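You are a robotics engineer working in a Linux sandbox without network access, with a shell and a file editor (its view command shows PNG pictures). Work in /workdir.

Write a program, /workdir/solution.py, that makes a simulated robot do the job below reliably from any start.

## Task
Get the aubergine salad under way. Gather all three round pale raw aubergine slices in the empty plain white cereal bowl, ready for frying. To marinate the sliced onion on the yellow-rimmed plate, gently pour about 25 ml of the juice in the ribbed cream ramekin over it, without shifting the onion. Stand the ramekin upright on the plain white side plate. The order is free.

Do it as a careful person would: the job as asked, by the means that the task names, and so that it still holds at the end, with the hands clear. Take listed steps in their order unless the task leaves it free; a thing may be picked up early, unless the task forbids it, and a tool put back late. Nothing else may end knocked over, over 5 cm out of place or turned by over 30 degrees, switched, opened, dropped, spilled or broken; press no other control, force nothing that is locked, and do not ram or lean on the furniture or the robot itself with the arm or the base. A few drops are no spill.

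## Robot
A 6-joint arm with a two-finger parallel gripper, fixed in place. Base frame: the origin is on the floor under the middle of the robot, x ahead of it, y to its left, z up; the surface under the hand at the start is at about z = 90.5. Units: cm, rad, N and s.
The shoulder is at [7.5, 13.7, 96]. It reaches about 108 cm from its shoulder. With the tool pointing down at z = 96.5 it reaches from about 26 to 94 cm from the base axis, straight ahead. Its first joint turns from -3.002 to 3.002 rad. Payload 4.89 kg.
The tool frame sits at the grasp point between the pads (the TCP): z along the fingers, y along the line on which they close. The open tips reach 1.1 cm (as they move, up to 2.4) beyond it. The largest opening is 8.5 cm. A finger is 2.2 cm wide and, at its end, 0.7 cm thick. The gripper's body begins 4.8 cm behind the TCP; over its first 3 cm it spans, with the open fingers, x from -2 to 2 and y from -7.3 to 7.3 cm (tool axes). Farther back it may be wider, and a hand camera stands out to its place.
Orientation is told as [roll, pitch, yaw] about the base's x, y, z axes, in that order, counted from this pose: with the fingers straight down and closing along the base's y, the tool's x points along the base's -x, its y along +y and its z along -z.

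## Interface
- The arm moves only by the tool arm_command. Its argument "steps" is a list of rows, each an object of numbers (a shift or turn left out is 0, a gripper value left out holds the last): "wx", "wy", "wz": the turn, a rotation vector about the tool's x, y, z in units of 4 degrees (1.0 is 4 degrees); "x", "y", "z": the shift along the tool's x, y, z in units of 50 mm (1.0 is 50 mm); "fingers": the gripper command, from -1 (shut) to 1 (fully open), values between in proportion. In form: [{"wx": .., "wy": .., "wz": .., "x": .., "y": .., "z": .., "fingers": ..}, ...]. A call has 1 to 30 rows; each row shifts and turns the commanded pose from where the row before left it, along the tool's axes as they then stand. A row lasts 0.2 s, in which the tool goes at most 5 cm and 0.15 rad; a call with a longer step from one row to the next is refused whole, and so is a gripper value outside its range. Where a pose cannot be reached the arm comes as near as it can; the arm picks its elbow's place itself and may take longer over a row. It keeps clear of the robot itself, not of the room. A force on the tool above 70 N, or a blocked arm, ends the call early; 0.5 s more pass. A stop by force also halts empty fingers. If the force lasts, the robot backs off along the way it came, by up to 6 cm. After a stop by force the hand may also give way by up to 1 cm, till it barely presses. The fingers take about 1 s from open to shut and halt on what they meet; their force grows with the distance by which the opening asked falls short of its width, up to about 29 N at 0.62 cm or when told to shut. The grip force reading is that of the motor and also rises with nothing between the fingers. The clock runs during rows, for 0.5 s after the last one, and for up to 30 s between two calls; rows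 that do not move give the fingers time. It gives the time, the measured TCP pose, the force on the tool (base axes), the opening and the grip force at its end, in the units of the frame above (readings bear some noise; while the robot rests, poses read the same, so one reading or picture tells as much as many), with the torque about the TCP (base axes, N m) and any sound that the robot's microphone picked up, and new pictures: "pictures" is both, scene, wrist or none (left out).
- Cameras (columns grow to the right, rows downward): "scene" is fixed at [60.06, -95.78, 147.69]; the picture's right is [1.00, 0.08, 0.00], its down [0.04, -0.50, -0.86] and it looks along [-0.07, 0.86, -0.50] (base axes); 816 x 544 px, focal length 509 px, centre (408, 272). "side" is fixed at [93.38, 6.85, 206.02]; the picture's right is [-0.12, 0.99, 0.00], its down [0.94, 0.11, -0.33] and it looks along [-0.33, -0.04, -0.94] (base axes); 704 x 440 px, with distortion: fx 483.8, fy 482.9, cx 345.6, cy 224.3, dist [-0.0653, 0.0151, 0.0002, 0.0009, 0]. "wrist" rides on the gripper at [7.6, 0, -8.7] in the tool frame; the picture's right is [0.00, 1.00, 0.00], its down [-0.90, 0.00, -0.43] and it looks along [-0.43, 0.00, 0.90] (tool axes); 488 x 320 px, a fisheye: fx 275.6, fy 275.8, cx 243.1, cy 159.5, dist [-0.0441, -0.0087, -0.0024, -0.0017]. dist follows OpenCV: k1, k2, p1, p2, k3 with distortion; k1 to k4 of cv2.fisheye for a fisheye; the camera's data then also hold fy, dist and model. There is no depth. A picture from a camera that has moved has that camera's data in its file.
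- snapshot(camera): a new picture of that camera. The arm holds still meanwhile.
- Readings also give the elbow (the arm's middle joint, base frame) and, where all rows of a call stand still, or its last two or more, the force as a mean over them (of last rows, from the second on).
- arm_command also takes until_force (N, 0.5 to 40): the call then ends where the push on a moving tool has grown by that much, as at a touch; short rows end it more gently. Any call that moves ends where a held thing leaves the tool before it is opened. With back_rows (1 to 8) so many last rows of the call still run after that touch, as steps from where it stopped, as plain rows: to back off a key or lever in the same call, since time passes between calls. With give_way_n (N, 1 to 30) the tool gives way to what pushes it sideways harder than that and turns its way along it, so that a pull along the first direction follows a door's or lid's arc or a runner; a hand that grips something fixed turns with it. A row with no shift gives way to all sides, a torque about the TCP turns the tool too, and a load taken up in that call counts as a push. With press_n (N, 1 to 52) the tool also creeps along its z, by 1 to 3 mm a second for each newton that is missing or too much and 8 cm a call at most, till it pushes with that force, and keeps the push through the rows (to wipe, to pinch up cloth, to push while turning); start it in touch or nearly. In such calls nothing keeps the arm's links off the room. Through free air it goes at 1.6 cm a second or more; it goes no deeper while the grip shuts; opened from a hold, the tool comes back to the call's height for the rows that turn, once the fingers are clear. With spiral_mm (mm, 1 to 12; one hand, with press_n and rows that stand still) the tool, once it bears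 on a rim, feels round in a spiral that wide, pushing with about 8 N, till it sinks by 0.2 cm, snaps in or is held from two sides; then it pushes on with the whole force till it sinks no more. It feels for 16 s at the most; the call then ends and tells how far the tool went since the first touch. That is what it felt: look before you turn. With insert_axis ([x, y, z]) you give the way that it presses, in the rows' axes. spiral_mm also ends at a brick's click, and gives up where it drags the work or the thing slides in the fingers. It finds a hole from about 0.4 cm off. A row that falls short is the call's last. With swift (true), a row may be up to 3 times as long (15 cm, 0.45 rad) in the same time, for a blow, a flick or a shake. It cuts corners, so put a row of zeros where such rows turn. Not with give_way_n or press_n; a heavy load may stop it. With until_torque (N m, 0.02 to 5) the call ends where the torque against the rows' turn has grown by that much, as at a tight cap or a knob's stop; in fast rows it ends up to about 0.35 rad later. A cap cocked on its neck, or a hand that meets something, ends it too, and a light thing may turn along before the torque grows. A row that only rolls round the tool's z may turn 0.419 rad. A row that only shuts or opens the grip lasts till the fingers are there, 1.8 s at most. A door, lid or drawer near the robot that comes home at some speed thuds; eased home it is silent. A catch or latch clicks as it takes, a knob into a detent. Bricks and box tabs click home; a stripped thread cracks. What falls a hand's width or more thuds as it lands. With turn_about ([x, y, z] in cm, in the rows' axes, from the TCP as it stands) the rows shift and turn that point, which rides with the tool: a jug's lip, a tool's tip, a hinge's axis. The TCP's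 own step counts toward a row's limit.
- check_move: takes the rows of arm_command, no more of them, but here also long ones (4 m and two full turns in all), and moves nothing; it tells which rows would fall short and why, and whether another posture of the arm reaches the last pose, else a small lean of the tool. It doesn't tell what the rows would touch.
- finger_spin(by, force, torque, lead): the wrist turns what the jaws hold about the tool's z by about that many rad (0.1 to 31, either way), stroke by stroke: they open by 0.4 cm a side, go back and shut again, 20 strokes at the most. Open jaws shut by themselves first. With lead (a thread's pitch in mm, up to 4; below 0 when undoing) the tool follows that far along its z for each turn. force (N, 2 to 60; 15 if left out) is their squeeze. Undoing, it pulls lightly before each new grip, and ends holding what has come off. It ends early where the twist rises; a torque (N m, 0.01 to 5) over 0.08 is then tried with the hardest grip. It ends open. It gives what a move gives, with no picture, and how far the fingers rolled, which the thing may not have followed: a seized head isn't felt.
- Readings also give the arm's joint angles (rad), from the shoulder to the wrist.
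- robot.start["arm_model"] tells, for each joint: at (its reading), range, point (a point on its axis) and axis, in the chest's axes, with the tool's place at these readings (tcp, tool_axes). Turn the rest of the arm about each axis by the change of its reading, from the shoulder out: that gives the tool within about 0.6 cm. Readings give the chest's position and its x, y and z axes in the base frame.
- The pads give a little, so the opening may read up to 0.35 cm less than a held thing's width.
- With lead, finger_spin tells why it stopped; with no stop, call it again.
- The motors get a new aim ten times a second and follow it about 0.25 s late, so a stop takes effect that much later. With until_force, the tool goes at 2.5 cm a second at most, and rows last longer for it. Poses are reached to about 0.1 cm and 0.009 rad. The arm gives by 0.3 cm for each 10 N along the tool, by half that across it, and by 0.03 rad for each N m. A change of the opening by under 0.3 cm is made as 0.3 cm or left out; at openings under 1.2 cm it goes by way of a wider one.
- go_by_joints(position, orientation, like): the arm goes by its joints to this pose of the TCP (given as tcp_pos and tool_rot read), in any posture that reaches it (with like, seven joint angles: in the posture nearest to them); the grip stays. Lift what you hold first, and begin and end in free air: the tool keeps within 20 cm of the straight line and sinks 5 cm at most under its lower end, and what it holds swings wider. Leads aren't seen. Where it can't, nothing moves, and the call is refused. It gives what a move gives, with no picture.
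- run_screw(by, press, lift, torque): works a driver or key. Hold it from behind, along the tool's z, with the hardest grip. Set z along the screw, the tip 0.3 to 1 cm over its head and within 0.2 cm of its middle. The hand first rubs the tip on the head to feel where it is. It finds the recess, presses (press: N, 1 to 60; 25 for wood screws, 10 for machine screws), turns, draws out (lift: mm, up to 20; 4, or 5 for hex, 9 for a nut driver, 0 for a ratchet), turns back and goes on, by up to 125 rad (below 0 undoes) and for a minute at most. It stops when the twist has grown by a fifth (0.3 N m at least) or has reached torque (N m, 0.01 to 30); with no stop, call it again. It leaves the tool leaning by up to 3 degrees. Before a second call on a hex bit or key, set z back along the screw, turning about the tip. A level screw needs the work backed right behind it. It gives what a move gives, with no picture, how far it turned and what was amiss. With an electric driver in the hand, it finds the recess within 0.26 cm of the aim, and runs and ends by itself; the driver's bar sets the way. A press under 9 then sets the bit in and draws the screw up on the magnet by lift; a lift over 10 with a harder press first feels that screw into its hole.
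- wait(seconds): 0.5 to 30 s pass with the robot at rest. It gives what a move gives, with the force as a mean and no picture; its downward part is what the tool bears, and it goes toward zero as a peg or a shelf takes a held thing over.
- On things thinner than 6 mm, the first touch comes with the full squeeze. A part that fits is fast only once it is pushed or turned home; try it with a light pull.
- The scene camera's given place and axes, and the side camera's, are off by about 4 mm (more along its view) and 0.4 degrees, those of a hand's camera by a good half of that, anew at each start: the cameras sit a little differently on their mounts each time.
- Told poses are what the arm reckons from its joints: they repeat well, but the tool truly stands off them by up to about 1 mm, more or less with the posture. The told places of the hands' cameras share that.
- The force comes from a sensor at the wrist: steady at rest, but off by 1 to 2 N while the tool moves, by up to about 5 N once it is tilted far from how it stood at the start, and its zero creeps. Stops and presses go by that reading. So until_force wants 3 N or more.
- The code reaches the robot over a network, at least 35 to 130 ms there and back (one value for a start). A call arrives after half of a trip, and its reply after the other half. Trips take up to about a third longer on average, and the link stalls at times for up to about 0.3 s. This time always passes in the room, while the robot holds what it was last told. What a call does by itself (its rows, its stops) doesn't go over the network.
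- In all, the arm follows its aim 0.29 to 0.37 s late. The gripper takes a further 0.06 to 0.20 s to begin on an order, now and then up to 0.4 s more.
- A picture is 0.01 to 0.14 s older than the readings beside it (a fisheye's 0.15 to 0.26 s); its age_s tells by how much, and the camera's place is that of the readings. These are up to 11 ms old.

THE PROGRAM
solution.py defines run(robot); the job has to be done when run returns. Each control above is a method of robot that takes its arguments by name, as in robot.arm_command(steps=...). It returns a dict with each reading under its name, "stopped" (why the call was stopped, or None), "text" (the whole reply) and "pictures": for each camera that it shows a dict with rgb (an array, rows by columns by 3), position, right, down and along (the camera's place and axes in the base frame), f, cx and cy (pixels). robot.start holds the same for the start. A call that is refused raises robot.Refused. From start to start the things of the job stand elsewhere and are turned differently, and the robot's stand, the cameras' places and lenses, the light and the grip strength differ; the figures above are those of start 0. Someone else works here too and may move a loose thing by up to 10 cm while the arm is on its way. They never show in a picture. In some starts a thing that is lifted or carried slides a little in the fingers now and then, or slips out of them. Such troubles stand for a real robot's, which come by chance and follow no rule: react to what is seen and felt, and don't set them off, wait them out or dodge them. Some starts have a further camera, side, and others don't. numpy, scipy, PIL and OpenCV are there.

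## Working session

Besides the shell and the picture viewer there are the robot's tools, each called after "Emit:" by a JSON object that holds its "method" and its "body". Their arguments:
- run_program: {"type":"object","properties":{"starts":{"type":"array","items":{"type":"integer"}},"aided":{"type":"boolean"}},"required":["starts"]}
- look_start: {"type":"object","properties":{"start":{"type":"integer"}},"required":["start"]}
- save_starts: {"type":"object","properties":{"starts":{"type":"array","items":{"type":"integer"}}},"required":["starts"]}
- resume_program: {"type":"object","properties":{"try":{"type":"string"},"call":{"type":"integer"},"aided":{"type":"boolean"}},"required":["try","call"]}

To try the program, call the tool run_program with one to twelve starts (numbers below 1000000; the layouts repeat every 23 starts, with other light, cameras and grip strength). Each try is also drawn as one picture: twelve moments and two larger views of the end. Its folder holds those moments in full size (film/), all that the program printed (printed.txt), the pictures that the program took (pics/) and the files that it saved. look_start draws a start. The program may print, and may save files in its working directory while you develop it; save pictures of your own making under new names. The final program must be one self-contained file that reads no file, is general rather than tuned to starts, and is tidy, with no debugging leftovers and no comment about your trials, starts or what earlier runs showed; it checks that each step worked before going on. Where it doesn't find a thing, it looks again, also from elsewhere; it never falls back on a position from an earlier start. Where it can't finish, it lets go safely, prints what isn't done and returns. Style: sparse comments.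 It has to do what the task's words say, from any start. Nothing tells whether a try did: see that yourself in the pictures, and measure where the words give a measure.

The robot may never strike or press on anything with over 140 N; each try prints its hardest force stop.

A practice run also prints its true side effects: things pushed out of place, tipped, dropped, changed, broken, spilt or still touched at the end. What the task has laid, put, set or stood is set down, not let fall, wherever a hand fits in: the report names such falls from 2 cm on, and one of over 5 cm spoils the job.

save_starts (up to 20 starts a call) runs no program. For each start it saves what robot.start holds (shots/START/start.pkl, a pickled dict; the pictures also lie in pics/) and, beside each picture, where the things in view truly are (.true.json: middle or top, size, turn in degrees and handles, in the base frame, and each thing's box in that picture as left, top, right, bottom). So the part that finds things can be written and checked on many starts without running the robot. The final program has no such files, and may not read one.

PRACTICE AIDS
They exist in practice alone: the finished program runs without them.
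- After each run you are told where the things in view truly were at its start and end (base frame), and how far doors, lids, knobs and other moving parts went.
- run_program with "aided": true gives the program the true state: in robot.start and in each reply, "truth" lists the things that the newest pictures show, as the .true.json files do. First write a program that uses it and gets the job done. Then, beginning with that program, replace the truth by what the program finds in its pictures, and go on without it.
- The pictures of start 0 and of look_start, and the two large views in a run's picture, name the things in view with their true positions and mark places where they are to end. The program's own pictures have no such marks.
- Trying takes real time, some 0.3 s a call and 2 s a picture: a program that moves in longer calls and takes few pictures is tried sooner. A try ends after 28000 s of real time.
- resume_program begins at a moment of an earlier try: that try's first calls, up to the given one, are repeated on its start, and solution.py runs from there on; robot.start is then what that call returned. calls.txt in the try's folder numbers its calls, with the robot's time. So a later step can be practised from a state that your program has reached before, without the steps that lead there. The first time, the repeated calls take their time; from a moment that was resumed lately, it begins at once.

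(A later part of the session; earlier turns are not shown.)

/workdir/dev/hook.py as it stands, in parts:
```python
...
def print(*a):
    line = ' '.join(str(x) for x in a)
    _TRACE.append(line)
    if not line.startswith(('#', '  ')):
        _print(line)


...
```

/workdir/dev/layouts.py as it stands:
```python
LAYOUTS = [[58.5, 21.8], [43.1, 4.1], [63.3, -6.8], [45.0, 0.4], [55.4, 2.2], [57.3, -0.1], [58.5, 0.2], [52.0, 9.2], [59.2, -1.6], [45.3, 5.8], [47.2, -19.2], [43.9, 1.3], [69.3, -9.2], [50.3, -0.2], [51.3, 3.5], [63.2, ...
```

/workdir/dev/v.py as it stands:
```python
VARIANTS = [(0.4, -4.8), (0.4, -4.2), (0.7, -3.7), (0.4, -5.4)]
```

```bash
cd /workdir; cat src/e_arm.py
```

```text
# ---------------------------------------------------------------- moving

class Arm:
    """Moves in the base frame; while something is held, still_holds() is asked after each call."""

    def __init__(self, robot):
        self.robot = robot
        self.still_holds = None
        self.eye_error = 0.0
        self.note(robot.start)

    def note(self, reply):
        self.tcp = np.array(reply['tcp_pos'], float)
        self.rot = Rotation.from_euler('xyz', reply['tool_rot']).as_matrix() @ DOWN
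        self.opening, self.squeeze = reply['gripper_width'], reply['finger_force']
        return reply.get('stopped')

    def rows(self, poses):
        tcp, rot, rows = self.tcp, self.rot, []
        for next_tcp, next_rot in poses:
            shift = rot.T @ (next_tcp - tcp) / 5
            twist = Rotation.from_matrix(rot.T @ next_rot).as_rotvec() / np.radians(4)
            rows.append(dict(zip(('x', 'y', 'z', 'wx', 'wy', 'wz'), map(float, [*shift, *twist]))))
            tcp, rot = next_tcp, next_rot
        return rows

    def follow(self, poses, opening=None, **options):
        for first in range(0, len(poses), 30):
            rows = self.rows(poses[first:first + 30])
            if opening is not None:
                rows[0]['fingers'] = 2 * opening / OPEN - 1
            stopped = self.note(self.robot.arm_command(steps=rows, **options))
            if self.still_holds and not self.still_holds():
                self.still_holds = None
                raise Retry('it slipped out of the fingers')
            if stopped:
                return stopped
        return None

    def line(self, tcp, rot, step, eased):
        twist = Rotation.from_matrix(self.rot.T @ rot).as_rotvec()
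        length = max(np.linalg.norm(tcp - self.tcp) / step, np.linalg.norm(twist) / min(0.14, 0.05 * step), 1)
        share = np.linspace(0, 1, int(np.ceil(length * (1.5 if eased else 1))) + 1)[1:]
        if eased:
            share = share ** 2 * (3 - 2 * share)
        return [(self.tcp + s * (tcp - self.tcp), self.rot @ turn(twist, s)) for s in share]

    def move(self, tcp, rot=None, step=4.8, opening=None):
        """A smooth straight move through free air, at most step cm a row."""
        rot = self.rot if rot is None else rot
        for _ in range(2):
            stopped = self.follow(self.line(tcp, rot, step, True), opening)
            if np.linalg.norm(self.tcp - tcp) < 1.0:
                return
        raise Unfinished(stopped or f'{np.round(tcp)} is out of reach')

    def lower(self, tcp, rot=None, step=0.5, force=5):
        """Goes slowly towards tcp and tells whether it met something."""
        poses = self.line(tcp, self.rot if rot is None else rot, step, False)
        return bool(self.follow(poses, until_force=force))

    def grip(self, opening):
        self.still_holds = None
        self.note(self.robot.arm_command(steps=[{'fingers': 2 * opening / OPEN - 1}, {'x': 0.0}, {'x': 0.0}]))

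    def wait(self, seconds):
        self.note(self.robot.wait(seconds=seconds))

    def mean_squeeze(self):
        readings = []
        for _ in range(4):
            self.wait(0.5)
            readings.append(self.squeeze)
        return np.mean(readings)

    def look(self):
        self.wait(0.5)
        picture = self.robot.snapshot(camera='wrist')['pictures']['wrist']
        return View(picture, self.tcp, self.rot, self.opening, self.eye_error)


def hand_points(tcp, rot, opening):
    y, tip = opening / 2, tip_reach(opening)
    tiers = ((1.1, y + 0.75, tip), (1.1, y + 1.4, tip - 2.4), (2.0, y + 3.2, tip - 4.3), (2.0, 7.3, -4.8))
    return tcp + np.array([(x, share * span, z) for half, span, z in tiers for x in (-half, 0, half)
                           for share in np.linspace(-1, 1, 9)]) @ rot.T


def room(points, things):
    """The least gap between the points and things that are given as (middle, radius, height)."""
    return min((np.maximum(np.linalg.norm(points[:, :2] - xy, axis=1) - radius, points[:, 2] - COUNTER - height).min()
                for xy, radius, height in things), default=np.inf)
```

```bash
cd /workdir; cat src/f_job.py
```

```text
# ---------------------------------------------------------------- the job

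LOOKOUTS = [(54, -25, 127), (54, 8, 127), (54, 40, 127)]
MORE_LOOKOUTS = [(45, 52, 118), (42, 22, 116), (42, -5, 116), (45, -40, 118), (68, -18, 118), (72, 6, 118),
                 (66, 32, 118)]
OVER_DISHES = COUNTER + DISHES['bowl'].height + 1.3
CUP_HEIGHT = DISHES['ramekin'].height
PLATE_FLOOR, BOWL_FLOOR = COUNTER + 0.5, COUNTER + 0.7
PINCH_OPENING = 2.4
DRIP_SPOT = np.array([0.7, -3.7])


class Cook:
    def __init__(self, robot):
        self.arm = Arm(robot)
        self.dishes, self.slices, self.misses = {}, [], []
        self.held = self.home = None
        self.gathered = self.lost_over_bowl = 0
        self.cup = self.first_hold = None
        self.poured_ml = self.tilt_error = 0.0
        self.ml_before_pour = None

    # ------------------------------------------------------------ getting about

    def look(self):
        """A view without the held thing in it."""
        view = self.arm.look()
        if self.held == 'ramekin':
            self.follow_slide(view)
            return view.without(self.held_cup().hull())
        if self.held == 'slice':
            return view.without(view.tcp + view.rot[:, 2] * (tip_reach(self.arm.opening) - 0.5) + 2.8 * spokes(16))
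        return view

    def travel(self, tcp, rot, opening=None):
        """Up, across above the tallest dish, and down."""
        arm = self.arm
        hang, step = {None: (4.0, 4.8), 'slice': (2.4, 3.0), 'ramekin': (5.3, 2.4)}[self.held]
        if gap(tcp, arm.tcp) > 2.5:
            height = OVER_DISHES + hang
            if arm.tcp[2] < height - 0.5:
                arm.move(at(arm.tcp, height), step=step / 2)
            if tcp[2] < height - 0.5:
                arm.move(at(tcp, height), rot, step, opening)
        arm.move(tcp, rot, step / 2 if gap(tcp, arm.tcp) < 2.5 else step, opening)

    def survey(self, enough, near=None, at_least=1):
        """Looks over the counter, first round about near, until enough() holds."""
        spots = LOOKOUTS[::-1 if self.arm.tcp[1] > LOOKOUTS[1][1] else 1] + MORE_LOOKOUTS
        if near is not None:
            spots.insert(0, at(unit(near) * np.clip(np.hypot(*near) - 3, 40, 78), 115))
        quality, sightings = {}, []
        for count, spot in enumerate(spots, 1):
            if self.held == 'ramekin':
                self.travel(np.array(spot, float), self.cup_pose(UP, 0.0)[1])
            else:
                self.travel(np.array(spot, float), turn([0, 1, 0], 0.15) @ DOWN, None if self.held else OPEN)
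            view = self.look()
            for kind in DISHES:
                found = find_dish(view, kind)
                if found and found[1] > quality.get(kind, 0):
                    self.dishes[kind], quality[kind] = found
            sightings += [(gap(seen.xy, view.eye), seen) for seen in find_slices(view)]
            self.slices = []
            for distance, seen in sorted(sightings, key=lambda sighting: sighting[0]):
                in_dish = any(gap(seen.xy, xy) < DISHES[kind].radius - 1 for kind, xy in self.dishes.items())
                known = any(gap(seen.xy, other.xy) < 3.5 for other in self.slices)
                if distance < 50 and np.hypot(*seen.xy) < REACH and not in_dish and not known:
                    self.slices.append(seen)
            print('  survey', self.dishes, [s.xy for s in self.slices])  # DEV
            if count >= at_least and enough():
                return True
        return False

    def spot(self, view, kind):
        """Takes that dish's place from a close view; tells how far it is from where it was believed to be."""
        before = self.dishes[kind]
        if kind == 'ramekin':
            cup = find_cup(view, before)
            found = cup and [cup.top[:2]]
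        else:
            found = find_dish(view, kind, before)
        print('  spot', kind, before, found)  # DEV
        if not found:
            return np.inf
        self.dishes[kind] = found[0]
        return gap(found[0], before)

    def place_of(self, kind, lost=False):
        near = self.dishes.pop(kind) if lost else None
        if kind not in self.dishes and not self.survey(lambda: kind in self.dishes, near):
            raise Unfinished(f'the {kind} is nowhere to be seen')
        return self.dishes[kind]

    def hover(self, kind, pose, opening=None):
        """Goes to pose(middle of that dish) and follows the dish until a look from there agrees."""
        off = 0.0
        for _ in range(6):
            self.travel(*pose(self.place_of(kind, lost=off == np.inf)), opening)
            view = self.look()
            off = self.spot(view, kind)
            if off < 1.2:
                return view
        raise Unfinished(f'the {kind} cannot be made out from close by')

    def roomy_yaw(self, place, opening, liked, aim):
        """The turn of the hand, near the liked one, that leaves the fingers room beside the things round aim."""
        things = [(xy, *DISHES[kind]) for kind, xy in self.dishes.items()]
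        things += [(other.xy, SLICE_AXES[0] / 2, SLICE_THICKNESS) for other in self.slices]
        things = [thing for thing in things if gap(thing[0], aim) > 3]
        yaws = np.r_[np.clip(np.arctan(np.tan(liked)), -1.55, 1.55), np.linspace(-1.55, 1.55, 37)]
        gaps = np.array([room(hand_points(place(yaw), turn(UP, yaw) @ DOWN, opening), things) for yaw in yaws])
        best = np.argmax(np.minimum(gaps, 1.4) - 0.6 * abs(np.sin(yaws - liked)) - 0.01 * abs(yaws))
        if gaps[best] < 0.2:
            raise Retry('there is no room for the fingers')
        return yaws[best]

    def back_off(self):
        """Rises with empty fingers, opened no wider than is needed to leave what lies between them."""
        arm = self.arm
        self.held = self.cup = arm.still_holds = None
        if arm.tcp[2] < OVER_DISHES + 3:
            arm.grip(np.clip(arm.opening + 0.5, PINCH_OPENING, OPEN))
            arm.move(at(arm.tcp, OVER_DISHES + 5), step=2.0)

    # ------------------------------------------------------------ slices

    def misses_at(self, seen):
        return sum(gap(seen.xy, xy) < 2 for xy in self.misses)

    def all_slices_known(self):
        return self.gathered + sum(self.misses_at(seen) < 2 for seen in self.slices) >= SLICE_COUNT

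    def slice_grip(self, target):
        """Across the slice's narrow side if there is room, and turned another way after a miss."""
        liked = target.yaw + (0.0, 0.0, 0.4, -0.4, 1.57)[self.misses_at(target) % 5]
        yaw = self.roomy_yaw(lambda _: at(target.xy, COUNTER + 2.2), 6.0, liked, target.xy)
        width = np.hypot(*(SLICE_AXES * [np.sin(yaw - target.yaw), np.cos(yaw - target.yaw)]))
        return turn(UP, yaw) @ DOWN, width

    def refind(self, view, target, reach):
        found = find_slices(view, around(target.xy, reach))
        if not found:
            raise Retry('it is not where it was')
        return min(found, key=lambda seen: gap(seen.xy, target.xy))

    def close_lightly(self, width):
        """The flesh dents easily and the fingers make no small steps, so each tighter grip starts from wide open."""
        felt = 0.0
        for asked in np.arange(width - 0.09, SLICE_AXES[1] - 0.55, -0.035):
            self.arm.grip(asked)
            before, felt = felt, self.arm.mean_squeeze()
            if felt > 0.8 or (felt > 0.5 and before > 0.35):
                return
            self.arm.grip(asked + 1.5)
        raise Retry('the fingers closed on nothing')

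    def take_slice(self, target):
        arm = self.arm
        for _ in range(4):
            rot, width = self.slice_grip(target)
            self.travel(at(target.xy, OVER_DISHES + 5), rot, width + 1.5)
            view, before = self.look(), target
            target = self.refind(view, target, 12)
            if gap(target.xy, before.xy) < 1.5:
                break
        self.slices = [other for other in self.slices if gap(other.xy, target.xy) > 3]
        for kind in [kind for kind, xy in self.dishes.items() if gap(xy, target.xy) < DISHES[kind].radius + 12]:
            self.spot(view, kind)
        rot, width = self.slice_grip(target)
        arm.move(at(target.xy, OVER_DISHES + 2.5), rot, 3.0, width + 1.5)
        if arm.lower(at(target.xy, COUNTER + tip_reach(width + 1.5) + 1.4), rot):
            raise Retry('something is in the way of the fingers')
        target = self.refind(self.look(), target, 3)
        if gap(target.xy, arm.tcp) > 1.0:
            raise Retry('it is not between the fingers')
        arm.move(at(target.xy, arm.tcp[2]), rot, 0.5)
        if arm.lower(at(target.xy, COUNTER + tip_reach(width) + 0.1), rot, 0.15, 4):
            raise Retry('the fingers met something')
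        self.close_lightly(width + 0.2 * abs(np.sin(2 * (np.arctan2(-rot[0, 1], rot[1, 1]) - target.yaw))))
        self.held, self.home = 'slice', arm.tcp
        arm.still_holds = lambda: arm.squeeze > 0.25 or slice_in_fingers(arm.look())
        arm.move(arm.tcp + 2 * UP, step=0.6)

    def lay_slice(self):
        arm = self.arm
        rot, pile = arm.rot, SLICE_THICKNESS * (self.gathered + self.lost_over_bowl)
        height = BOWL_FLOOR + pile + tip_reach(arm.opening) + 0.5
        for _ in range(4):
            self.hover('bowl', lambda xy: (at(xy, OVER_DISHES + 2.6), rot))
            middle = self.dishes['bowl']
            arm.move(at(middle, arm.tcp[2]), rot, 1.0)
            if not arm.lower(at(middle, height + 0.8), rot, force=4):
                arm.lower(at(middle, height), rot, 0.1, 3)
            if arm.tcp[2] < height + 1.5:
                break
            arm.move(at(arm.tcp, OVER_DISHES + 2.6), step=1.0)
        else:
            raise Unfinished('the way into the bowl is blocked')
        arm.grip(arm.opening + 0.9)
        self.held, laid = None, arm.tcp - tip_reach(arm.opening) * UP
        arm.move(at(laid, OVER_DISHES + 5), step=2.0)
        view = self.look()
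        bowl = self.place_of('bowl', lost=self.spot(view, 'bowl') == np.inf)
        flesh = yellowness(ring_colours(view, laid, laid[2] + 0.4, [0.4, 0.8, 1.2]))
        china = yellowness(ring_colours(view, laid, COUNTER + 4.5, [5.0, 5.5]))
        print('  laid', laid, bowl, flesh, china)  # DEV
        if gap(laid, bowl) > 4 or flesh < china + 0.03:
            self.lost_over_bowl += 1
            raise Retry('it does not show in the bowl')

    def gather_slices(self):
        for _ in range(5 * SLICE_COUNT):
            if self.gathered >= SLICE_COUNT:
                return
            if not self.slices:
                self.survey(self.all_slices_known)
            if not self.slices:
                break
            order = [(self.misses_at(seen), gap(seen.xy, self.arm.tcp)) for seen in self.slices]
            target = self.slices.pop(order.index(min(order)))
            try:
                self.take_slice(target)
                self.lay_slice()
                self.gathered += 1
            except Retry as why:
                print(f'A slice: {why}; looking again.')
                self.misses.append(target.xy)
                if self.held and 'bowl' in self.dishes and gap(self.arm.tcp, self.dishes['bowl']) < 12:
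                    self.lost_over_bowl += 1
                self.back_off()
                self.survey(self.all_slices_known, self.arm.tcp[:2])
        if self.slices or self.gathered + self.lost_over_bowl < SLICE_COUNT:
            raise Unfinished(f'only {self.gathered} of them were laid in')
        print('A slice was lost over the bowl, and none is left on the counter.')

    # ------------------------------------------------------------ ramekin

    def held_cup(self):
        return self.cup.moved(self.arm.rot, self.arm.tcp)

    def keep_in_hand(self, cup):
        self.cup = cup.moved(self.arm.rot.T, -self.arm.rot.T @ self.arm.tcp)

    def hold(self):
        """How much of the ramekin's wall is between the fingers."""
        return tip_reach(self.arm.opening) - self.cup.top[2] - Cup.WALL * self.cup.axis[1]

    def follow_slide(self, view):
        slide = slide_of(view, self.held_cup())
        print('  slide', round(slide, 2), 'hold', round(self.hold(), 2))  # DEV
        if slide > 0.33:
            self.cup.top[2] += slide

    def cup_pose(self, top, tilt):
        """The tool's pose that has the held ramekin's mouth at top and tips it away from the fingers."""
        axis = DOWN @ self.cup.axis
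        rot = turn([1, 0, 0], tilt) @ turn(unit(np.cross(axis, UP)), np.arccos(np.clip(axis[2], -1, 1))) @ DOWN
        return top - rot @ self.cup.top, rot

    def take_ramekin(self):
        """Pinches the ramekin's wall, with the finger tips above the juice."""
        arm = self.arm

        def over_wall(xy, z):
            def place(yaw, height=COUNTER + CUP_HEIGHT):
                return at(xy, height) + turn(UP, yaw)[:, 1] * Cup.WALL

            yaw = self.roomy_yaw(place, PINCH_OPENING, 0.0, xy)
            return place(yaw, z), turn(UP, yaw) @ DOWN

        self.hover('ramekin', lambda xy: over_wall(xy, OVER_DISHES + 4), PINCH_OPENING)
        xy = self.dishes['ramekin']
        on_plate = gap(xy, self.dishes.get('side plate', (0, 0))) < 6
        rim = (PLATE_FLOOR if on_plate else COUNTER) + CUP_HEIGHT
        above, rot = over_wall(xy, rim + tip_reach(PINCH_OPENING) + 0.8)
        arm.move(at(above, OVER_DISHES + 2.5), rot, 2.0)
        if arm.lower(above, rot):
            raise Retry('something is in the way of the fingers')
        cup = find_cup(self.look(), xy)
        if cup is None:
            raise Retry('it is not where it was')
        print('  standing', cup.top, np.degrees(cup.axis)[:2], round(cup.depth, 3))  # DEV
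        self.dishes['ramekin'] = cup.top[:2]
        wall = cup.top + rot[:, 1] * Cup.WALL
        if gap(wall, arm.tcp) > 1.2:
            raise Retry('it is not under the fingers')
        # The rim's known height tells how far the camera is off along the fingers.
        arm.eye_error = np.clip(arm.eye_error + cup.top[2] - rim, -0.9, 0.9)
        arm.move(at(wall, arm.tcp[2]), rot, 0.5)
        if arm.lower(at(wall, rim - np.clip(cup.depth - 0.35, 1.3, 2.5) + tip_reach(0.6)), rot, 0.3, 4):
            raise Retry('the fingers met something')
        arm.grip(0.0)
        if not 0.25 < arm.opening < 1.0:
            raise Retry('the fingers did not close on the wall')
        self.keep_in_hand(Cup(at(cup.top, rim), UP, cup.depth))
        self.cup.top[1] = -Cup.WALL
        self.held, self.home = 'ramekin', self.held_cup().top
        arm.still_holds = lambda: arm.opening > 0.2
        self.first_hold = self.hold()
        del self.dishes['ramekin']
        arm.move(arm.tcp + 1.8 * UP, step=0.4)

    def set_down(self, floor):
        """Lowers the ramekin, level, till it stands on a floor at that height, and lets go; False if blocked."""
        arm = self.arm
        top = at(self.held_cup().top, floor + CUP_HEIGHT)
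        if self.held_cup().top[2] > top[2] + 1.4:
            arm.lower(*self.cup_pose(top + 1.2 * UP, 0.0), 0.3, 4)
        for _ in range(3):
            if not arm.lower(*self.cup_pose(top - 1.0 * UP, 0.0), 0.09, 3.5):
                raise Unfinished('nothing bears the ramekin there')
            self.look()
            print('  touch', self.held_cup().top[2] - top[2])  # DEV
            if self.held_cup().top[2] < top[2] + 0.45:
                break
        else:
            arm.move(arm.tcp + 2 * UP, step=0.5)
            return False
        self.dishes['ramekin'] = self.held_cup().top[:2]
        arm.grip(PINCH_OPENING)
        self.held = self.cup = None
        arm.move(at(arm.tcp, OVER_DISHES + 4), step=1.0)
        return True

    def with_ramekin(self, step):
        for _ in range(8):
            try:
                if self.held != 'ramekin':
                    self.take_ramekin()
                return step()
            except Retry as why:
                print(f'The ramekin: {why}; looking again.')
                if self.held == 'ramekin':
                    self.dishes['ramekin'] = self.held_cup().top[:2]
                self.back_off()
        raise Unfinished('the ramekin cannot be kept hold of')

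    def measure_juice(self):
        """The juice in the held ramekin, read against the dark counter where it was picked up."""
        for height in (1.8, 3.0, 5.0):
            self.travel(*self.cup_pose(self.home + height * UP, 0.0))
            self.arm.wait(0.8)
            view = self.arm.look()
            self.follow_slide(view)
            known = self.held_cup()
            fits = [fit_cup(view, Cup(known.top, known.axis, known.depth + more), 0.5, 0.1) for more in (0.0, 0.5)]
            cup, hits = max(fits, key=lambda fit: fit[1].sum())
            print('  measure', view.rot.T @ (cup.top - view.tcp), np.degrees(view.rot.T @ cup.axis)[:2], round(cup.depth, 3), hits, juice_ml(cup.depth, cup.lean()))  # DEV
            if hits.min() > 0.5:
                self.keep_in_hand(cup)
                return juice_ml(cup.depth, cup.lean())
        raise Unfinished("the juice's level cannot be read")

    def pour_pose(self, plate, tilt):
        """The juice runs down the outer wall and leaves by the foot, which stays close over the heap's low side."""
        foot = at(plate + DRIP_SPOT, COUNTER + 3.3 + 1.5 * max(0.0, 1 - tilt / 0.45))
        return self.cup_pose(foot + turn([1, 0, 0], tilt) @ [0.0, Cup.FOOT, Cup.FOOT_DEPTH], tilt)

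    def tip(self, plate, tilt, degrees_a_row):
        now = self.held_cup().tilt()
        rows = 1 + int(abs(np.degrees(tilt - now)) / degrees_a_row)
        stopped = self.arm.follow([self.pour_pose(plate, t) for t in np.linspace(now, tilt, rows + 1)[1:]])
        if stopped:
            raise Unfinished(stopped)

    def pour(self, left_ml, amount):
        """One thin, unbroken stream, since a long trickle loosens the heap; gives the tilt, or None if held back."""
        begin, end = (brim_tilt(ml) + self.tilt_error for ml in (left_ml, left_ml - amount))
        self.hover('onion plate', lambda xy: self.pour_pose(xy, 0.0))
        plate, reached = self.dishes['onion plate'], None
        self.ml_before_pour = left_ml
        self.tip(plate, begin - 0.11, 2.0)
        self.spot(self.look(), 'onion plate')
        if self.hold() > 1.05 and gap(self.dishes['onion plate'], plate) < 2:
            self.tip(plate, end, 0.6)
            self.arm.wait(1.0)
            reached = self.held_cup().tilt()
        self.tip(plate, 0.0, 2.5)
        return reached

    def pour_portion(self):
        """Pours a little short, reads the level, and tops up with the tilt corrected by what came out."""
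        tilt = None
        for _ in range(10):
            left = self.measure_juice()
            if self.ml_before_pour is not None:
                self.poured_ml += self.ml_before_pour - left
                self.ml_before_pour = None
            if tilt is not None:
                self.tilt_error += np.clip(tilt - brim_tilt(left) - self.tilt_error, -0.08, 0.08)
                print('  poured', self.poured_ml, 'tilt', np.degrees(tilt), 'error', np.degrees(self.tilt_error))  # DEV
                tilt = None
            if self.hold() < self.first_hold - 0.45 and self.set_down(COUNTER):
                print('The ramekin slid in the fingers; taking it anew.')
                self.take_ramekin()
            elif self.poured_ml < PORTION - 3.0:
                tilt = self.pour(left, PORTION - self.poured_ml - (1.0 if self.poured_ml < 10 else 0.0))
            else:
                break
        if abs(self.poured_ml - PORTION) > 0.25 * PORTION:
            raise Unfinished(f'{self.poured_ml:.0f} ml were poured')

    def stand_on_plate(self):
        for _ in range(4):
            self.hover('side plate', lambda xy: self.cup_pose(at(xy, COUNTER + CUP_HEIGHT + 4.0), 0.0))
            plate = self.dishes['side plate']
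            self.arm.lower(*self.cup_pose(at(plate, PLATE_FLOOR + CUP_HEIGHT + 1.3), 0.0), 0.3, 4)
            if self.spot(self.look(), 'side plate') < 1.5 and self.set_down(PLATE_FLOOR):
                break
        else:
            raise Unfinished('the way down to the plate is blocked')
        view = self.look()
        cup = find_cup(view, self.dishes['ramekin'])
        if cup is None:
            raise Unfinished('it is not seen to stand upright there')
        self.spot(view.without(cup.hull()), 'side plate')
        print('  placed', cup.top, np.degrees(cup.lean()), self.dishes['side plate'])  # DEV
        if gap(cup.top, self.dishes['side plate']) > 3:
            raise Retry('it is off the middle of the plate')

    def let_go(self):
        """Puts back whatever is held and rises."""
        arm = self.arm
        try:
            if self.held == 'ramekin':
                top = self.held_cup().top
                arm.move(*self.cup_pose(at(top, max(top[2], OVER_DISHES + CUP_HEIGHT)), 0.0), 1.0)
                self.travel(*self.cup_pose(self.home + 2 * UP, 0.0))
                if not self.set_down(self.home[2] - CUP_HEIGHT):
                    arm.lower(arm.tcp - 4 * UP, step=0.1, force=3.5)
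            elif self.held == 'slice':
                self.travel(self.home + 2 * UP, arm.rot)
                arm.lower(self.home, step=0.2)
        except (Retry, Unfinished, arm.robot.Refused) as why:
            print(f'Putting it back failed: {why}.')
        self.back_off()


def run(robot):
    cook = Cook(robot)
    needed = {'ramekin', 'bowl', 'side plate', 'onion plate'}
    steps = [
        ('the counter is not looked over',
         lambda: cook.survey(lambda: needed <= set(cook.dishes) and cook.all_slices_known(), at_least=len(LOOKOUTS))),
        ('the slices are not all in the bowl', cook.gather_slices),
        ('the onion has not had its juice', lambda: cook.with_ramekin(cook.pour_portion)),
        ('the ramekin is not on the side plate', lambda: cook.with_ramekin(cook.stand_on_plate)),
        ('the hand is not drawn back', lambda: cook.travel(np.array(LOOKOUTS[0], float), DOWN, OPEN)),
    ]
    for lack, step in steps:
        try:
            step()
        except (Unfinished, robot.Refused) as why:
            print(f'Not done: {lack} ({why}).')
            cook.let_go()
    print(f'{cook.gathered} slices laid in the bowl, {cook.poured_ml:.1f} ml of juice poured.')
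```

```bash
cd /workdir; cat src/d_cup.py; cat dev/hook.py; cat dev/lib.py
```

```text
# ---------------------------------------------------------------- the ramekin and its juice

class Cup:
    """The ramekin as a body of revolution: top is the middle of its mouth, axis points up out of it.

    depth is how far below the mouth the juice's level plane crosses the axis;
    GAUGE is the ml that the ramekin holds for each cubic cm of this simple shape.
    """
    RIM, BEAD = 4.31, 0.22
    FOOT, FOOT_DEPTH, FOOT_ROUND = 4.0, 4.46, 0.3
    BORE, TAPER = 4.09, 0.1
    FLOOR = 3.8
    WALL = 4.15
    GAUGE = 1.125

    def __init__(self, top, axis=UP, depth=2.4):
        self.top, self.axis, self.depth = np.array(top, float), unit(np.array(axis, float)), depth

    def moved(self, rot, shift):
        return Cup(rot @ self.top + shift, rot @ self.axis, self.depth)

    def lean(self):
        return np.arccos(np.clip(self.axis[2], -1, 1))

    def tilt(self):
        return np.arctan2(-self.axis[1], self.axis[2])

    def radials(self, count):
        first = unit(np.cross([0.0, 1.0, 0.0], self.axis))
        return spokes(count)[:, :2] @ np.array([first, np.cross(self.axis, first)])

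    def hull(self):
        out = self.radials(24)
        return np.concatenate([self.top + (self.RIM + self.BEAD) * out,
                               self.top - DISHES['ramekin'].height * self.axis + self.WALL * out])

    def _outline(self, eye, out, radius, depth, rounding, side):
        """Where the line of sight grazes a rounded ring, on its outer (1) or inner (-1) side."""
        core = self.top + radius * out - depth * self.axis
        sight = core - eye
        normal = side * unit(np.sum(sight * out, 1)[:, None] * self.axis - (sight @ self.axis)[:, None] * out)
        return core + rounding * normal, normal

    def curves(self, eye, count=120):
        """Outer rim, inner rim, foot and shore line: points, tangents, the way to the dark side, visibility."""
        out = self.radials(count)
        level = self.top[2] - self.depth * self.axis[2]
        down = (self.top[2] + self.BORE * out[:, 2] - level) / (self.axis[2] + self.TAPER * out[:, 2])
        shore = self.top + (self.BORE - self.TAPER * down)[:, None] * out - down[:, None] * self.axis
        outer, outer_dark = self._outline(eye, out, self.RIM, self.BEAD, self.BEAD, 1)
        inner, inner_dark = self._outline(eye, out, self.RIM, self.BEAD, self.BEAD, -1)
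        foot, foot_dark = self._outline(eye, out, self.FOOT, self.FOOT_DEPTH, self.FOOT_ROUND, 1)
        facing = np.sum(unit(eye - outer) * (out - self.TAPER * self.axis), 1)
        behind = inner + (inner - eye) * ((level - inner[:, 2]) / (inner[:, 2] - eye[2]))[:, None]
        through = shore + (eye - shore) * (down / ((eye - shore) @ self.axis))[:, None]
        return (np.concatenate([outer, inner, foot, shore]), np.tile(np.cross(self.axis, out), (4, 1)),
                np.concatenate([outer_dark, inner_dark, foot_dark, -out]),
                np.array([facing < -0.04,
                          np.linalg.norm(behind - self.top + self.depth * self.axis, axis=1) < 3.6,
                          facing > 0.12,
                          np.linalg.norm(through - self.top, axis=1) < 3.85]))


def fit_cup(view, guess, shift, lean, reaches=(10, 5, 3), sink=1.0):
    """Fits place, lean and juice level; gives the cup and, for each curve, the share found on an edge."""
    across = guess.radials(4)[:2]
    slack = np.array([shift, shift, shift, lean, lean, sink])

    def cup(v):
        return Cup(guess.top + v[:3], guess.axis + v[3:5] @ across, guess.depth + v[5])

    values = np.zeros(6)
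    for reach in reaches:
        points, tangent, dark, visible = cup(values).curves(view.eye)
        found, normal, height = view.edges(view.grey, points, (tangent, dark), reach)
        visible = visible.ravel() & view.sees(view.project(points))
        weight = np.clip((height - 2) / 6, 0, 1) * visible

        def misfit(v):
            return np.sum((view.project(cup(v).curves(view.eye)[0]) - found) * normal, 1)

        values = least_squares(lambda v: np.r_[misfit(v) * weight, v / slack], values, loss='cauchy',
                               f_scale=max(0.5, reach / 5), x_scale=[1, 1, 1, 0.2, 0.2, 1], max_nfev=15).x
    hits = ((abs(misfit(values)) < 1.2) & (weight > 0)).reshape(4, -1).sum(1)
    return cup(values), hits / np.maximum(visible.reshape(4, -1).sum(1), 8)


def find_cup(view, near):
    """The upright ramekin in a close view, or None; on a white plate it shows by its dark juice."""
    radius, height = DISHES['ramekin']
    rim, area = COUNTER + height + 0.2, around(near, 12)
    for xy in ring_peaks(view, rim, radius, area, 2) + ring_peaks(view, rim - 2, 3.7, area, 2, -1) + [near]:
        cup, (outer, _, _, shore) = fit_cup(view, Cup(at(xy, rim), depth=2.6), 0.7, 0.04, (14, 7, 4, 3))
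        if min(outer, shore) > 0.6 and abs(cup.top[2] - rim) < 1.3 and cup.lean() < 0.15 and 0.6 < cup.depth < 3.9:
            return cup
    return None


def slide_of(view, cup):
    """How far the held ramekin has slid along the fingers, going by the edges of its rim and foot."""
    slides = np.arange(-0.4, 2.2, 0.05)
    scores = []
    for slide in slides:
        points, _, dark, visible = cup.moved(np.eye(3), slide * view.rot[:, 2]).curves(view.eye)
        inside, outside = (view.project(points + side * dark).reshape(4, -1, 2)[:3] for side in (-0.09, 0.09))
        bright, dim = (map_coordinates(view.grey, [p[..., 1], p[..., 0]], order=1) + 5 for p in (inside, outside))
        use = visible[:3] & view.sees(inside) & view.sees(outside)
        contrast = np.clip((bright - dim) / (bright + dim), 0, 0.3) * use
        scores.append(contrast.sum(1) / np.maximum(use.sum(1), 8) @ [0.5, 1.5, 1.0])
    return slides[np.argmax(scores)]


def juice_ml(depth, lean):
    down = (np.arange(200) + 0.5) * Cup.FLOOR / 200
    radius = Cup.BORE - Cup.TAPER * down
    dry = np.clip((depth - down) / max(np.tan(lean), 0.01) / radius, -1, 1)
    return np.mean(radius ** 2 * (np.arccos(dry) - dry * np.sqrt(1 - dry ** 2))) * Cup.FLOOR * Cup.GAUGE


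def brim_tilt(ml):
    """The tilt at which so much juice just stays in; it stands about half a mm over the lip."""
    return brentq(lambda tilt: juice_ml(Cup.WALL * np.tan(tilt) - 0.05 / np.cos(tilt), tilt) - max(ml, 1.0), 0.0, 1.5)


# ---- development logging
import pickle as _pickle, traceback as _tb, sys as _sys
np.set_printoptions(linewidth=200, precision=2, suppress=True)
_LOG = []
_TRACE = []
_print = print


def print(*a):
    line = ' '.join(str(x) for x in a)
    _TRACE.append(line)
    if not line.startswith(('#', '  ')):
        _print(line)


class _Spy:
    def __init__(s, robot):
        s.r, s.start, s.Refused, s.last, s.n = robot, robot.start, robot.Refused, robot.start, 0

    def __getattr__(s, name):
        def call(**k):
            r = getattr(s.r, name)(**k)
            s.n += 1
            who = '>'.join(f.name for f in _tb.extract_stack()[:-1] if f.name in vars(Cook) and f.name not in ('with_ramekin', 'gather_slices'))
            if name == 'snapshot':
                _LOG.append(dict(tag=who.replace('>look', '').split('>')[-1], who=who, cam=k['camera'], pic=r['pictures'][k['camera']],
                                 state={a: b for a, b in s.last.items() if a != 'pictures'}, truth=r.get('truth'), call=s.n))
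                print(f'#{s.n} pic {len(_LOG) - 1} {who}')
            elif name == 'check_move':
                print(f'#{s.n} check', r)
            else:
                s.last = r
                odd = 'reach' in r['text'] or r['stopped']
                if name != 'wait' or odd:
                    print(f"#{s.n} t{r['time_s']} {who} n{len(k.get('steps', []))} p{r['tcp_pos']} r{r['tool_rot']} F{r['force']} w{r['gripper_width']} g{r['finger_force']}",
                          ('STOP ' + str(r['stopped'])[:150]) if r['stopped'] else '', r['text'][:200] if 'reach' in r['text'] else '')
                if 'sound' in r['text'] or 'heard' in r['text']:
                    print('   TEXT', r['text'].replace('\n', ' | ')[:600])
            return r
        return call


_run = run


def run(robot):
    try:
        _run(_Spy(robot))
    finally:
        _pickle.dump(_LOG, open('log.pkl', 'wb'))
        open('trace.txt', 'w').write('\n'.join(_TRACE) + '\n')
import pickle,glob,numpy as np
np.set_printoptions(linewidth=200, precision=2, suppress=True)
exec(''.join(open(f).read() for f in sorted(glob.glob('/workdir/src/*.py'))))
_cache={}
def log(run):
    if run not in _cache:
        _cache.clear(); _cache[run]=pickle.load(open(f'/workdir/runs/{run.replace("_","_start")}/log.pkl','rb'))
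    return _cache[run]
def view_of(e):
    st=e['state']
    return View(e['pic'],np.array(st['tcp_pos']),Rotation.from_euler('xyz',st['tool_rot']).as_matrix()@DOWN,st['gripper_width'])
```

```bash
cd /workdir; cat dev/scan.py dev/x12.py dev/v.py dev/heapcmp.py dev/heaptab.py; head -c 1500 dev/layouts.py; ls runs | tail -14; for d in runs/032_*/; do echo $d; grep -h "poured" $d/trace.txt; done
```

```text
SCAN = [(-6.5, -2.5), (-5.8, 0.5), (-4, 2.7), (-2.2, 1.8), (0.4, 5.2), (2.9, 4.2), (6, 1.3), (5.3, -1.0), (3.2, 0.4), (3.2, -2.0), (3.3, -4.2), (1.4, -4.0),
        (-2.6, -4.3), (-3.5, -1.5), (1.6, -3.9, 1.0), (0.3, -2.1, 1.0), (3.8, -0.5, 1.0)]


def scan(robot, arm, plate):
    found = []
    arm.move(at(arm.tcp, 106), DOWN, opening=OPEN)
    arm.move(at(plate + [0, 0], 106), DOWN)
    for xy in SCAN:
        arm.move(at(plate + xy[:2], 95.6), turn(UP, xy[2] * 1.3 if len(xy) > 2 else 0) @ DOWN)
        r = robot.snapshot(camera='wrist')
        for t in r['truth']:
            if gap(t['centre'], plate) < 10 and 'plate' not in t['name'] and t['name'] != 'ramekin':
                t = dict(t, centre=[round(t['centre'][0] - plate[0], 1), round(t['centre'][1] - plate[1], 1), t['centre'][2]])
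                if t not in found:
                    found.append(t)
    arm.move(at(plate + [1, 0], 103), DOWN)
    arm.look()
    arm.move(at(plate + [-25, -55], 125), turn([0, 1, 0], 0.6) @ DOWN)
    _pickle.dump((plate, found), open('heap.pkl', 'wb'))
    return found


def _run(robot):
    global DRIP_SPOT
    cook = Cook(robot)
    arm = cook.arm
    for t in robot.start['truth']:
        kind = {'ramekin': 'ramekin', 'yellow-rimmed plate': 'onion plate', 'cereal bowl': 'bowl', 'side plate': 'side plate'}.get(t['name'])
        if kind:
            cook.dishes[kind] = np.array(t['centre'][:2])
    layout = int(np.argmin([gap(cook.dishes['ramekin'], xy) for xy in LAYOUTS]))
    variant = VARIANTS[layout % len(VARIANTS)]
    DRIP_SPOT = np.array(variant)
    plate = cook.dishes['onion plate'].copy()
    cook.with_ramekin(cook.pour_portion)
    cook.set_down(COUNTER)
    scan(robot, arm, plate)
    print(variant, [float(l.split()[1][:4]) for l in _TRACE if l.startswith('  poured')])
VARIANTS = [(0.4, -4.8), (0.4, -4.2), (0.7, -3.7), (0.4, -5.4)]
import pickle,sys,glob,numpy as np
from scipy.optimize import linear_sum_assignment
base=pickle.load(open('/workdir/dev/heap0.pkl','rb'))[1]
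def compare(found):
    C=np.array([[np.linalg.norm(np.subtract(a['centre'],b['centre']))+(0 if a['name']==b['name'] and np.allclose(a['size'],b['size'],atol=0.11) else 50) for b in found] for a in base])
    i,j=linear_sum_assignment(np.minimum(C,6))
    out=[]
    for a,b in zip(i,j):
        if C[a,b]<6:
            A,B=base[a],found[b]
            out.append((a,C[a,b],B.get('tilt',0)-A.get('tilt',0),(B.get('yaw',0)-A.get('yaw',0)+180)%360-180,B))
    return out,[base[a] for a in range(len(base)) if a not in [o[0] for o in out]],[found[b] for b in range(len(found)) if not any(o[4] is found[b] for o in out)]
def short(t): return f"{t['name'][:12]}{[float(c) for c in t['centre']]} s{t['size']} y{t.get('yaw')} t{t.get('tilt')}"
if __name__=='__main__':
    if len(sys.argv)==1:
        for n,t in enumerate(base):
            if 'layer' not in t['name'] and 'heart' not in t['name'] or 'outer' in t['name']: print(n,short(t),t['foot_top_z'])
    for pat in sys.argv[1:]:
        for d in sorted(glob.glob(f'/workdir/runs/{pat}*/heap.pkl')):
            o,miss,extra=compare(pickle.load(open(d,'rb'))[1])
            print(d.split('/')[-2],open(d.replace('heap.pkl','printed.txt')).read().strip().split('\n')[-1][:80])
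            for a,mv,dt,dy,B in o:
                if (mv>0.45 or abs(dt)>9 or abs(dy)>14) and not any(w in B['name'] for w in ('inner','middle','heart')): print(f"   {a} {short(base[a])} moved {mv:.1f} dt {dt} dy {dy:.0f}")
            if miss: print('   unseen',[short(t) for t in miss if not any(w in t['name'] for w in ('inner','middle','heart'))])
            if extra: print('   extra',[short(t) for t in extra if not any(w in t['name'] for w in ('inner','middle','heart'))])
from heapcmp import *
import re
cols=[8,36,58,61,63,65,64,39,35,31,68,57,54,46]+[n for n,t in enumerate(base) if n>=80 and ('sliver' in t['name'] or 'chilli' in t['name'])]
print(' '*46,' '.join(f'{c:3d}' for c in cols),' worst other')
rows=[]
for pat in sys.argv[1:]:
  for d in glob.glob(f'/workdir/runs/{pat}*/heap.pkl'):
    o,miss,extra=compare(pickle.load(open(d,'rb'))[1]); o={k[0]:k for k in o}
    name=re.sub(r'np.float64|[ ()]','',open(d.replace('heap.pkl','printed.txt')).read().strip().split('\n')[-1])
    rest=[k for k in o.values() if k[0] not in cols and not (base[k[0]]['name'][:5] in ('inner','middl','onion') and 'sliver' not in base[k[0]]['name'] and any(c in o and o[c][2]==k[2] for c in cols))]
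    w=max(rest,key=lambda k:abs(k[2])); y=max(o.values(),key=lambda k:abs(k[3])); m=max(o.values(),key=lambda k:k[1])
    rows.append(f"{name[:40]:40s} {d.split('/')[-2].split('start')[1]:>5s} "+' '.join(f"{o[c][2]:3d}" if c in o else '  .' for c in cols)+f"  {w[0]}:{w[2]} yaw {y[0]}:{y[3]:.0f} mv {m[0]}:{m[1]:.1f}")
print('\n'.join(sorted(rows)))
LAYOUTS = [[58.5, 21.8], [43.1, 4.1], [63.3, -6.8], [45.0, 0.4], [55.4, 2.2], [57.3, -0.1], [58.5, 0.2], [52.0, 9.2], [59.2, -1.6], [45.3, 5.8], [47.2, -19.2], [43.9, 1.3], [69.3, -9.2], [50.3, -0.2], [51.3, 3.5], [63.2, -7.4], [56.9, 13.3], [68.5, 9.0], [52.5, -6.0], [45.2, 11.5], [43.7, 1.0], [46.4, 9.4], [49.8, -5.7]]
031_start8
031_start9
032_start23
032_start24
032_start25
032_start26
032_start27
032_start28
032_start29
032_start30
032_start31
032_start32
032_start33
032_start34
runs/032_start23/
  poured 23.07639873920599 tilt 34.49576548103747 error -0.050780914023608265
runs/032_start24/
  poured 20.188917699116104 tilt 39.68960689673103 error 1.4127436660578003
  poured 27.417928157476496 tilt 41.60150176906189 error 0.4152841279400987
runs/032_start25/
  poured 19.108291582759577 tilt 43.44505016055168 error 2.1103147654290364
  poured 24.9529983865025 tilt 46.505490421479195 error 2.4629187500411387
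runs/032_start26/
  poured 22.685132463385536 tilt 39.49428823846577 error 0.4022725343278262
runs/032_start27/
  poured 23.405565136741117 tilt 40.085765621594064 error 0.2191887120080745
runs/032_start28/
  poured 21.213382362984 tilt 42.17148951664971 error 1.2388574574405824
  poured 25.22418532915495 tilt 44.1205651247434 error 1.4026323295356378
runs/032_start29/
  poured 21.134830330212097 tilt 37.95563986292794 error 1.033230136347114
  poured 29.178519725755585 tilt 39.15735711821474 error -0.8045022063511027
runs/032_start30/
  poured 23.034064826708857 tilt 43.53058418787569 error 0.24575631587482596
runs/032_start31/
  poured 21.257321104516272 tilt 38.0658124169337 error 0.8610880894605358
  poured 27.088530016887837 tilt 40.1069052906801 error 0.2781631621436052
runs/032_start32/
  poured 20.83696525525791 tilt 43.9901555217299 error 1.5311319346366414
  poured 24.56067195067189 tilt 45.62971081009461 error 1.3909276063344729
runs/032_start33/
  poured 21.002343498364937 tilt 38.21393703905252 error 1.2065922128173943
  poured 23.982860464146825 tilt 39.84663561549351 error 1.7607176131401145
runs/032_start34/
  poured 19.903051972565564 tilt 42.55153832127096 error 1.6441542540805512
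  poured 24.12687203447024 tilt 44.63566247203196 error 1.8461838983319916
```

```bash
cd /workdir/dev; cat > mkheap.py <<'EOF'
import pickle,sys,glob,numpy as np
from layouts import LAYOUTS
from v import VARIANTS
for d in sorted(glob.glob(f'/workdir/runs/{sys.argv[1]}_*/')):
    L=pickle.load(open(d+'log.pkl','rb'))
    plate=None
    for e in L:
        for t in e['truth'] or []:
            if t['name']=='yellow-rimmed plate': plate=np.array(t['centre'][:2])
    n=len(L)
    scan=[e for e in L if e['who']=='']
    found=[]
    for e in scan[:17]:
        for t in e['truth']:
            if np.hypot(*(np.array(t['centre'][:2])-plate))<10 and 'plate' not in t['name'] and t['name']!='ramekin':
                t=dict(t,centre=[round(t['centre'][0]-plate[0],1),round(t['centre'][1]-plate[1],1),t['centre'][2]])
                if t not in found: found.append(t)
    pickle.dump((plate,found),open(d+'heap.pkl','wb'))
    s=int(d.split('start')[1].strip('/'))
    pr=[float(l.split()[1][:4]) for l in open(d+'trace.txt') if l.startswith('  poured')]
    open(d+'printed.txt','a').write(f"\n{VARIANTS[s%23%len(VARIANTS)]} {pr}\n")
    print(d,len(scan),len(found))
EOF
python3 mkheap.py 032; python3 heaptab.py 032; python3 heaptab.py 031 030 029 028 | cut -c1-170; python3 heapcmp.py | grep -E "^(8|36|58|61|63|65|64|39|35|31|68|57|54|46|8[0-9]|9[0-9]) "
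```

```text
/workdir/runs/032_start23/ 17 83
/workdir/runs/032_start24/ 17 89
/workdir/runs/032_start25/ 17 83
/workdir/runs/032_start26/ 17 81
/workdir/runs/032_start27/ 17 82
/workdir/runs/032_start28/ 17 98
/workdir/runs/032_start29/ 17 82
/workdir/runs/032_start30/ 17 82
/workdir/runs/032_start31/ 17 83
/workdir/runs/032_start32/ 17 84
/workdir/runs/032_start33/ 17 82
/workdir/runs/032_start34/ 17 83
                                                 8  36  58  61  63  65  64  39  35  31  68  57  54  46  82  91  95  96 102  worst other
0.4,-4.2[20.1,27.4]                         24 -13   9  12  10   5   7  -2  -7   .  -1  -1   0   2  -1  -1   1  -8  -3   .  1:-12 yaw 4:-85 mv 50:2.9
0.4,-4.2[20.8,24.5]                         32 -14   8  12   9   4   7  -2  -7   .  -1  -1   0   2  -1  -1  -7  -9  -3   .  1:-13 yaw 45:-84 mv 45:2.7
0.4,-4.2[21.2,25.2]                         28 -16   9  12   8   4   6  -2  -9   .  -2  -1   0   2  -2  -2   4 -13  -3   .  72:25 yaw 72:-142 mv 45:5.5
0.4,-4.8[21.2,27.0]                         31 -10  -2  -2  -2   3   8  -1  -4   .   0  -1   0   1  -1  -1   1  -6  -2   .  19:-9 yaw 19:-4 mv 36:0.4
0.4,-4.8[23.0]                              23  -7  -1  -1   0   3   9  -1  -5   .  -3  -1   0   1   0   0  -3 -27  -4   .  17:9 yaw 95:-6 mv 37:0.3
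0.4,-4.8[23.4]                              27 -10  -2  -2  -2   3   8  -1  -4   .   0  -1   0   1  -1  -1  -7  -5  -2   .  19:-9 yaw 19:-4 mv 36:0.4
0.4,-5.4[19.9,24.1]                         34 -10  -2  -2  -1   3   8  -1  -4   .   0  -1   0   1   0  -1  -6  -5  -2   .  19:-9 yaw 19:-4 mv 36:0.4
0.4,-5.4[22.6]                              26  -7  -1  -1   1   1   9  -1  -2   .   0  -1   0   1   0   0   0  -2  -1   .  19:-7 yaw 19:-2 mv 40:0.2
0.4,-5.4[23.0]                              30 -10  -1  -1  -1   3  58  -1  -4   .  -1  -3   0   1   0   0  -7 -19  -3   1  19:-9 yaw 65:-20 mv 65:0.6
0.7,-3.7[19.1,24.9]                         25 -15  -1  -1  -1   2   9  -1  -3   .   0  -1   0   1   0  -1   2  -4  -2   0  19:-9 yaw 20:-4 mv 36:0.3
0.7,-3.7[21.0,23.9]                         33  -9  -1  -1  -1   2   9  -1   .   .   0  -1   .   1   0  -1  -7  -3  -2   .  19:-9 yaw 19:-3 mv 38:0.2
0.7,-3.7[21.1,29.1]                         29 -13  -3  -3  -2   3   8  -1  -5   1  -1  -1   0   1  -1  -1   1  -7  -2   .  1:-12 yaw 19:-4 mv 36:0.5
                                                 8  36  58  61  63  65  64  39  35  31  68  57  54  46  82  91  95  96 102  worst other
-1.0,-0.2,3.6,0.08,1[25.4]                  10 -14  -3  13  -3   3   8  -1   .   .  -6  -1   0   1  -2  -1  -7  -7  -2   .  22:33 yaw 72:-142 mv 98:3.5
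-1.0,-0.2,3.6,0.4,1[21.6]                   11 -15  -3  -3  -3   3   9  -1 -11   .  -5  -1   0   2   0  -1  -9  -4  -1   .  42:24 yaw 9:17 mv 12:0.6
0.7,-3.7,3.3,0.04,1[24.8]                    7 -14   9  12   9   5   6  -4  -8   .  -1  -1   0   2  -2  -2  -7  -9  -3   .  19:-9 yaw 36:8 mv 37:1.0
0.7,-3.7,3.3,0.08,1[26.0]                    1  -8  -2  -2  -2   3   8  -1   .   .   0  -1   .   1  -1  -1  -7  -6  -2   .  19:-9 yaw 19:-4 mv 36:0.4
0.7,-3.7,3.3,0.25,1[18.7]                    2  -6  -1  -1  -1   2   9  -1   .   .  -2  -1   0   1   0  -1   0  -4  -2   .  19:-9 yaw 19:-3 mv 37:0.3
0.7,-3.7,3.3,0.25,1[24.3]                    8  -5  -1  13   1   1   9  -1   .   .   0  -1   0   1   0   0   0  -4  -2   .  72:12 yaw 72:-145 mv 72:3.1
0.7,-3.7,3.3,0.6,1[23.8]                     9  -9  -1  13   1   1  12  -1   .   .   0  -1   0   1   0   0   0  -3  -1   .  72:12 yaw 72:-145 mv 72:3.1
0.7,-3.7,3.3,0.6,1[25.5]                     3  -3   0   0   0   0  10  -1   .   .   0  -1   .   0   0   0   0  -2  -1   .  19:-5 yaw 19:-2 mv 40:0.2
0.7,-3.7,3.3,1.2,1[25.0]                     4  -6  -2  12  -1   2   9  -1   .   .  -4  -1   0   1   0  -1   0  -3  -2   .  72:11 yaw 72:-144 mv 72:3.1
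0.7,-6.0,3.3,0.08,1[24.6]                    5  -7  -1  13  -1   2   9  -1  -4   .   0  -1   0   1   0  -1  -7  -4  -2   0  72:12 yaw 72:-144 mv 72:3.1
0.7,-6.0,3.3,0.6,1[23.6]                     6  -8   0   0   0   0   9  -1  -2   .   0  -1   .   0   0   0   0  -1  -1   0  19:-5 yaw 19:-2 mv 40:0.2
79                                       35791 -11   9  12  30  22 -13  -6 -16   .  -4  -2   0   1  -1   .   .   .   .   .  19:-9 yaw 64:-18 mv 62:5.4
80                                       35791   0   0   0   0   0   0   0   0   0   0   0   0   0   0   .   .   .   .   .  0:0 yaw 0:0 mv 0:0.0
None[]                                       0   0   0   0   0   0   0   0   .   0   0   0   0   0   0   0   0   0   0   0  0:0 yaw 2:1 mv 2:0.1
8 red onion pi[-3.5, 2.7, 92.1] s[3.2, 2.3, 0.6] y-123.0 t40 [90.8, 93.5]
31 outer onion [0.4, -4.6, 91.9] s[4.1, 2.2, 0.5] y-99.0 t28 [90.8, 93.0]
35 green chilli[1.6, -3.9, 91.3] s[1.4, 0.8, 0.4] y-97.0 t0 [91.1, 91.5]
36 outer onion [2.7, 0.5, 92.8] s[2.0, 1.3, 0.4] y96.0 t14 [92.3, 93.3]
39 green chilli[0.3, -2.1, 91.9] s[1.5, 0.9, 0.4] y-149.0 t48 [91.3, 92.5]
46 onion sliver[1.1, 4.6, 92.1] s[2.7, 0.8, 0.3] y-40.0 t18 [91.5, 92.6]
54 onion sliver[2.7, 4.8, 91.6] s[2.1, 0.5, 0.4] y-53.0 t79 [91.1, 92.1]
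57 onion sliver[6.0, 2.2, 91.5] s[2.9, 0.6, 0.3] y-1.0 t14 [91.0, 91.9]
58 outer onion [4.0, 0.7, 92.2] s[3.1, 1.8, 0.4] y-6.0 t14 [91.6, 92.9]
61 onion sliver[5.5, 0.0, 92.2] s[3.1, 0.5, 0.3] y-10.0 t14 [91.7, 92.7]
63 onion sliver[5.3, -1.3, 91.7] s[2.9, 0.6, 0.3] y100.0 t44 [90.9, 92.4]
64 green chilli[3.7, -1.5, 91.7] s[1.4, 0.7, 0.4] y-76.0 t7 [91.4, 92.0]
65 onion sliver[3.5, -3.6, 91.6] s[3.1, 0.9, 0.3] y-135.0 t30 [90.9, 92.3]
68 outer onion [2.5, -3.0, 91.7] s[3.2, 1.6, 0.4] y-72.0 t3 [91.4, 92.0]
82 green chilli[-7.0, -2.4, 91.7] s[1.5, 0.8, 0.4] y-109.0 t25 [91.3, 92.2]
86 outer onion [-4.8, -2.6, 91.9] s[3.8, 2.0, 0.4] y-48.0 t12 [91.3, 92.4]
88 outer onion [-5.8, -1.1, 91.5] s[3.8, 1.9, 0.4] y-35.0 t12 [91.0, 92.1]
89 outer onion [-4.7, 1.1, 92.0] s[3.3, 1.6, 0.4] y100.0 t7 [91.6, 92.4]
91 onion sliver[-5.8, 0.2, 91.7] s[2.9, 0.7, 0.3] y69.0 t28 [91.1, 92.4]
95 green chilli[2.7, -1.6, 91.8] s[1.3, 0.8, 0.4] y-70.0 t42 [91.2, 92.4]
96 onion sliver[3.0, -1.5, 91.8] s[3.8, 1.6, 0.4] y8.0 t31 [90.8, 92.8]
```

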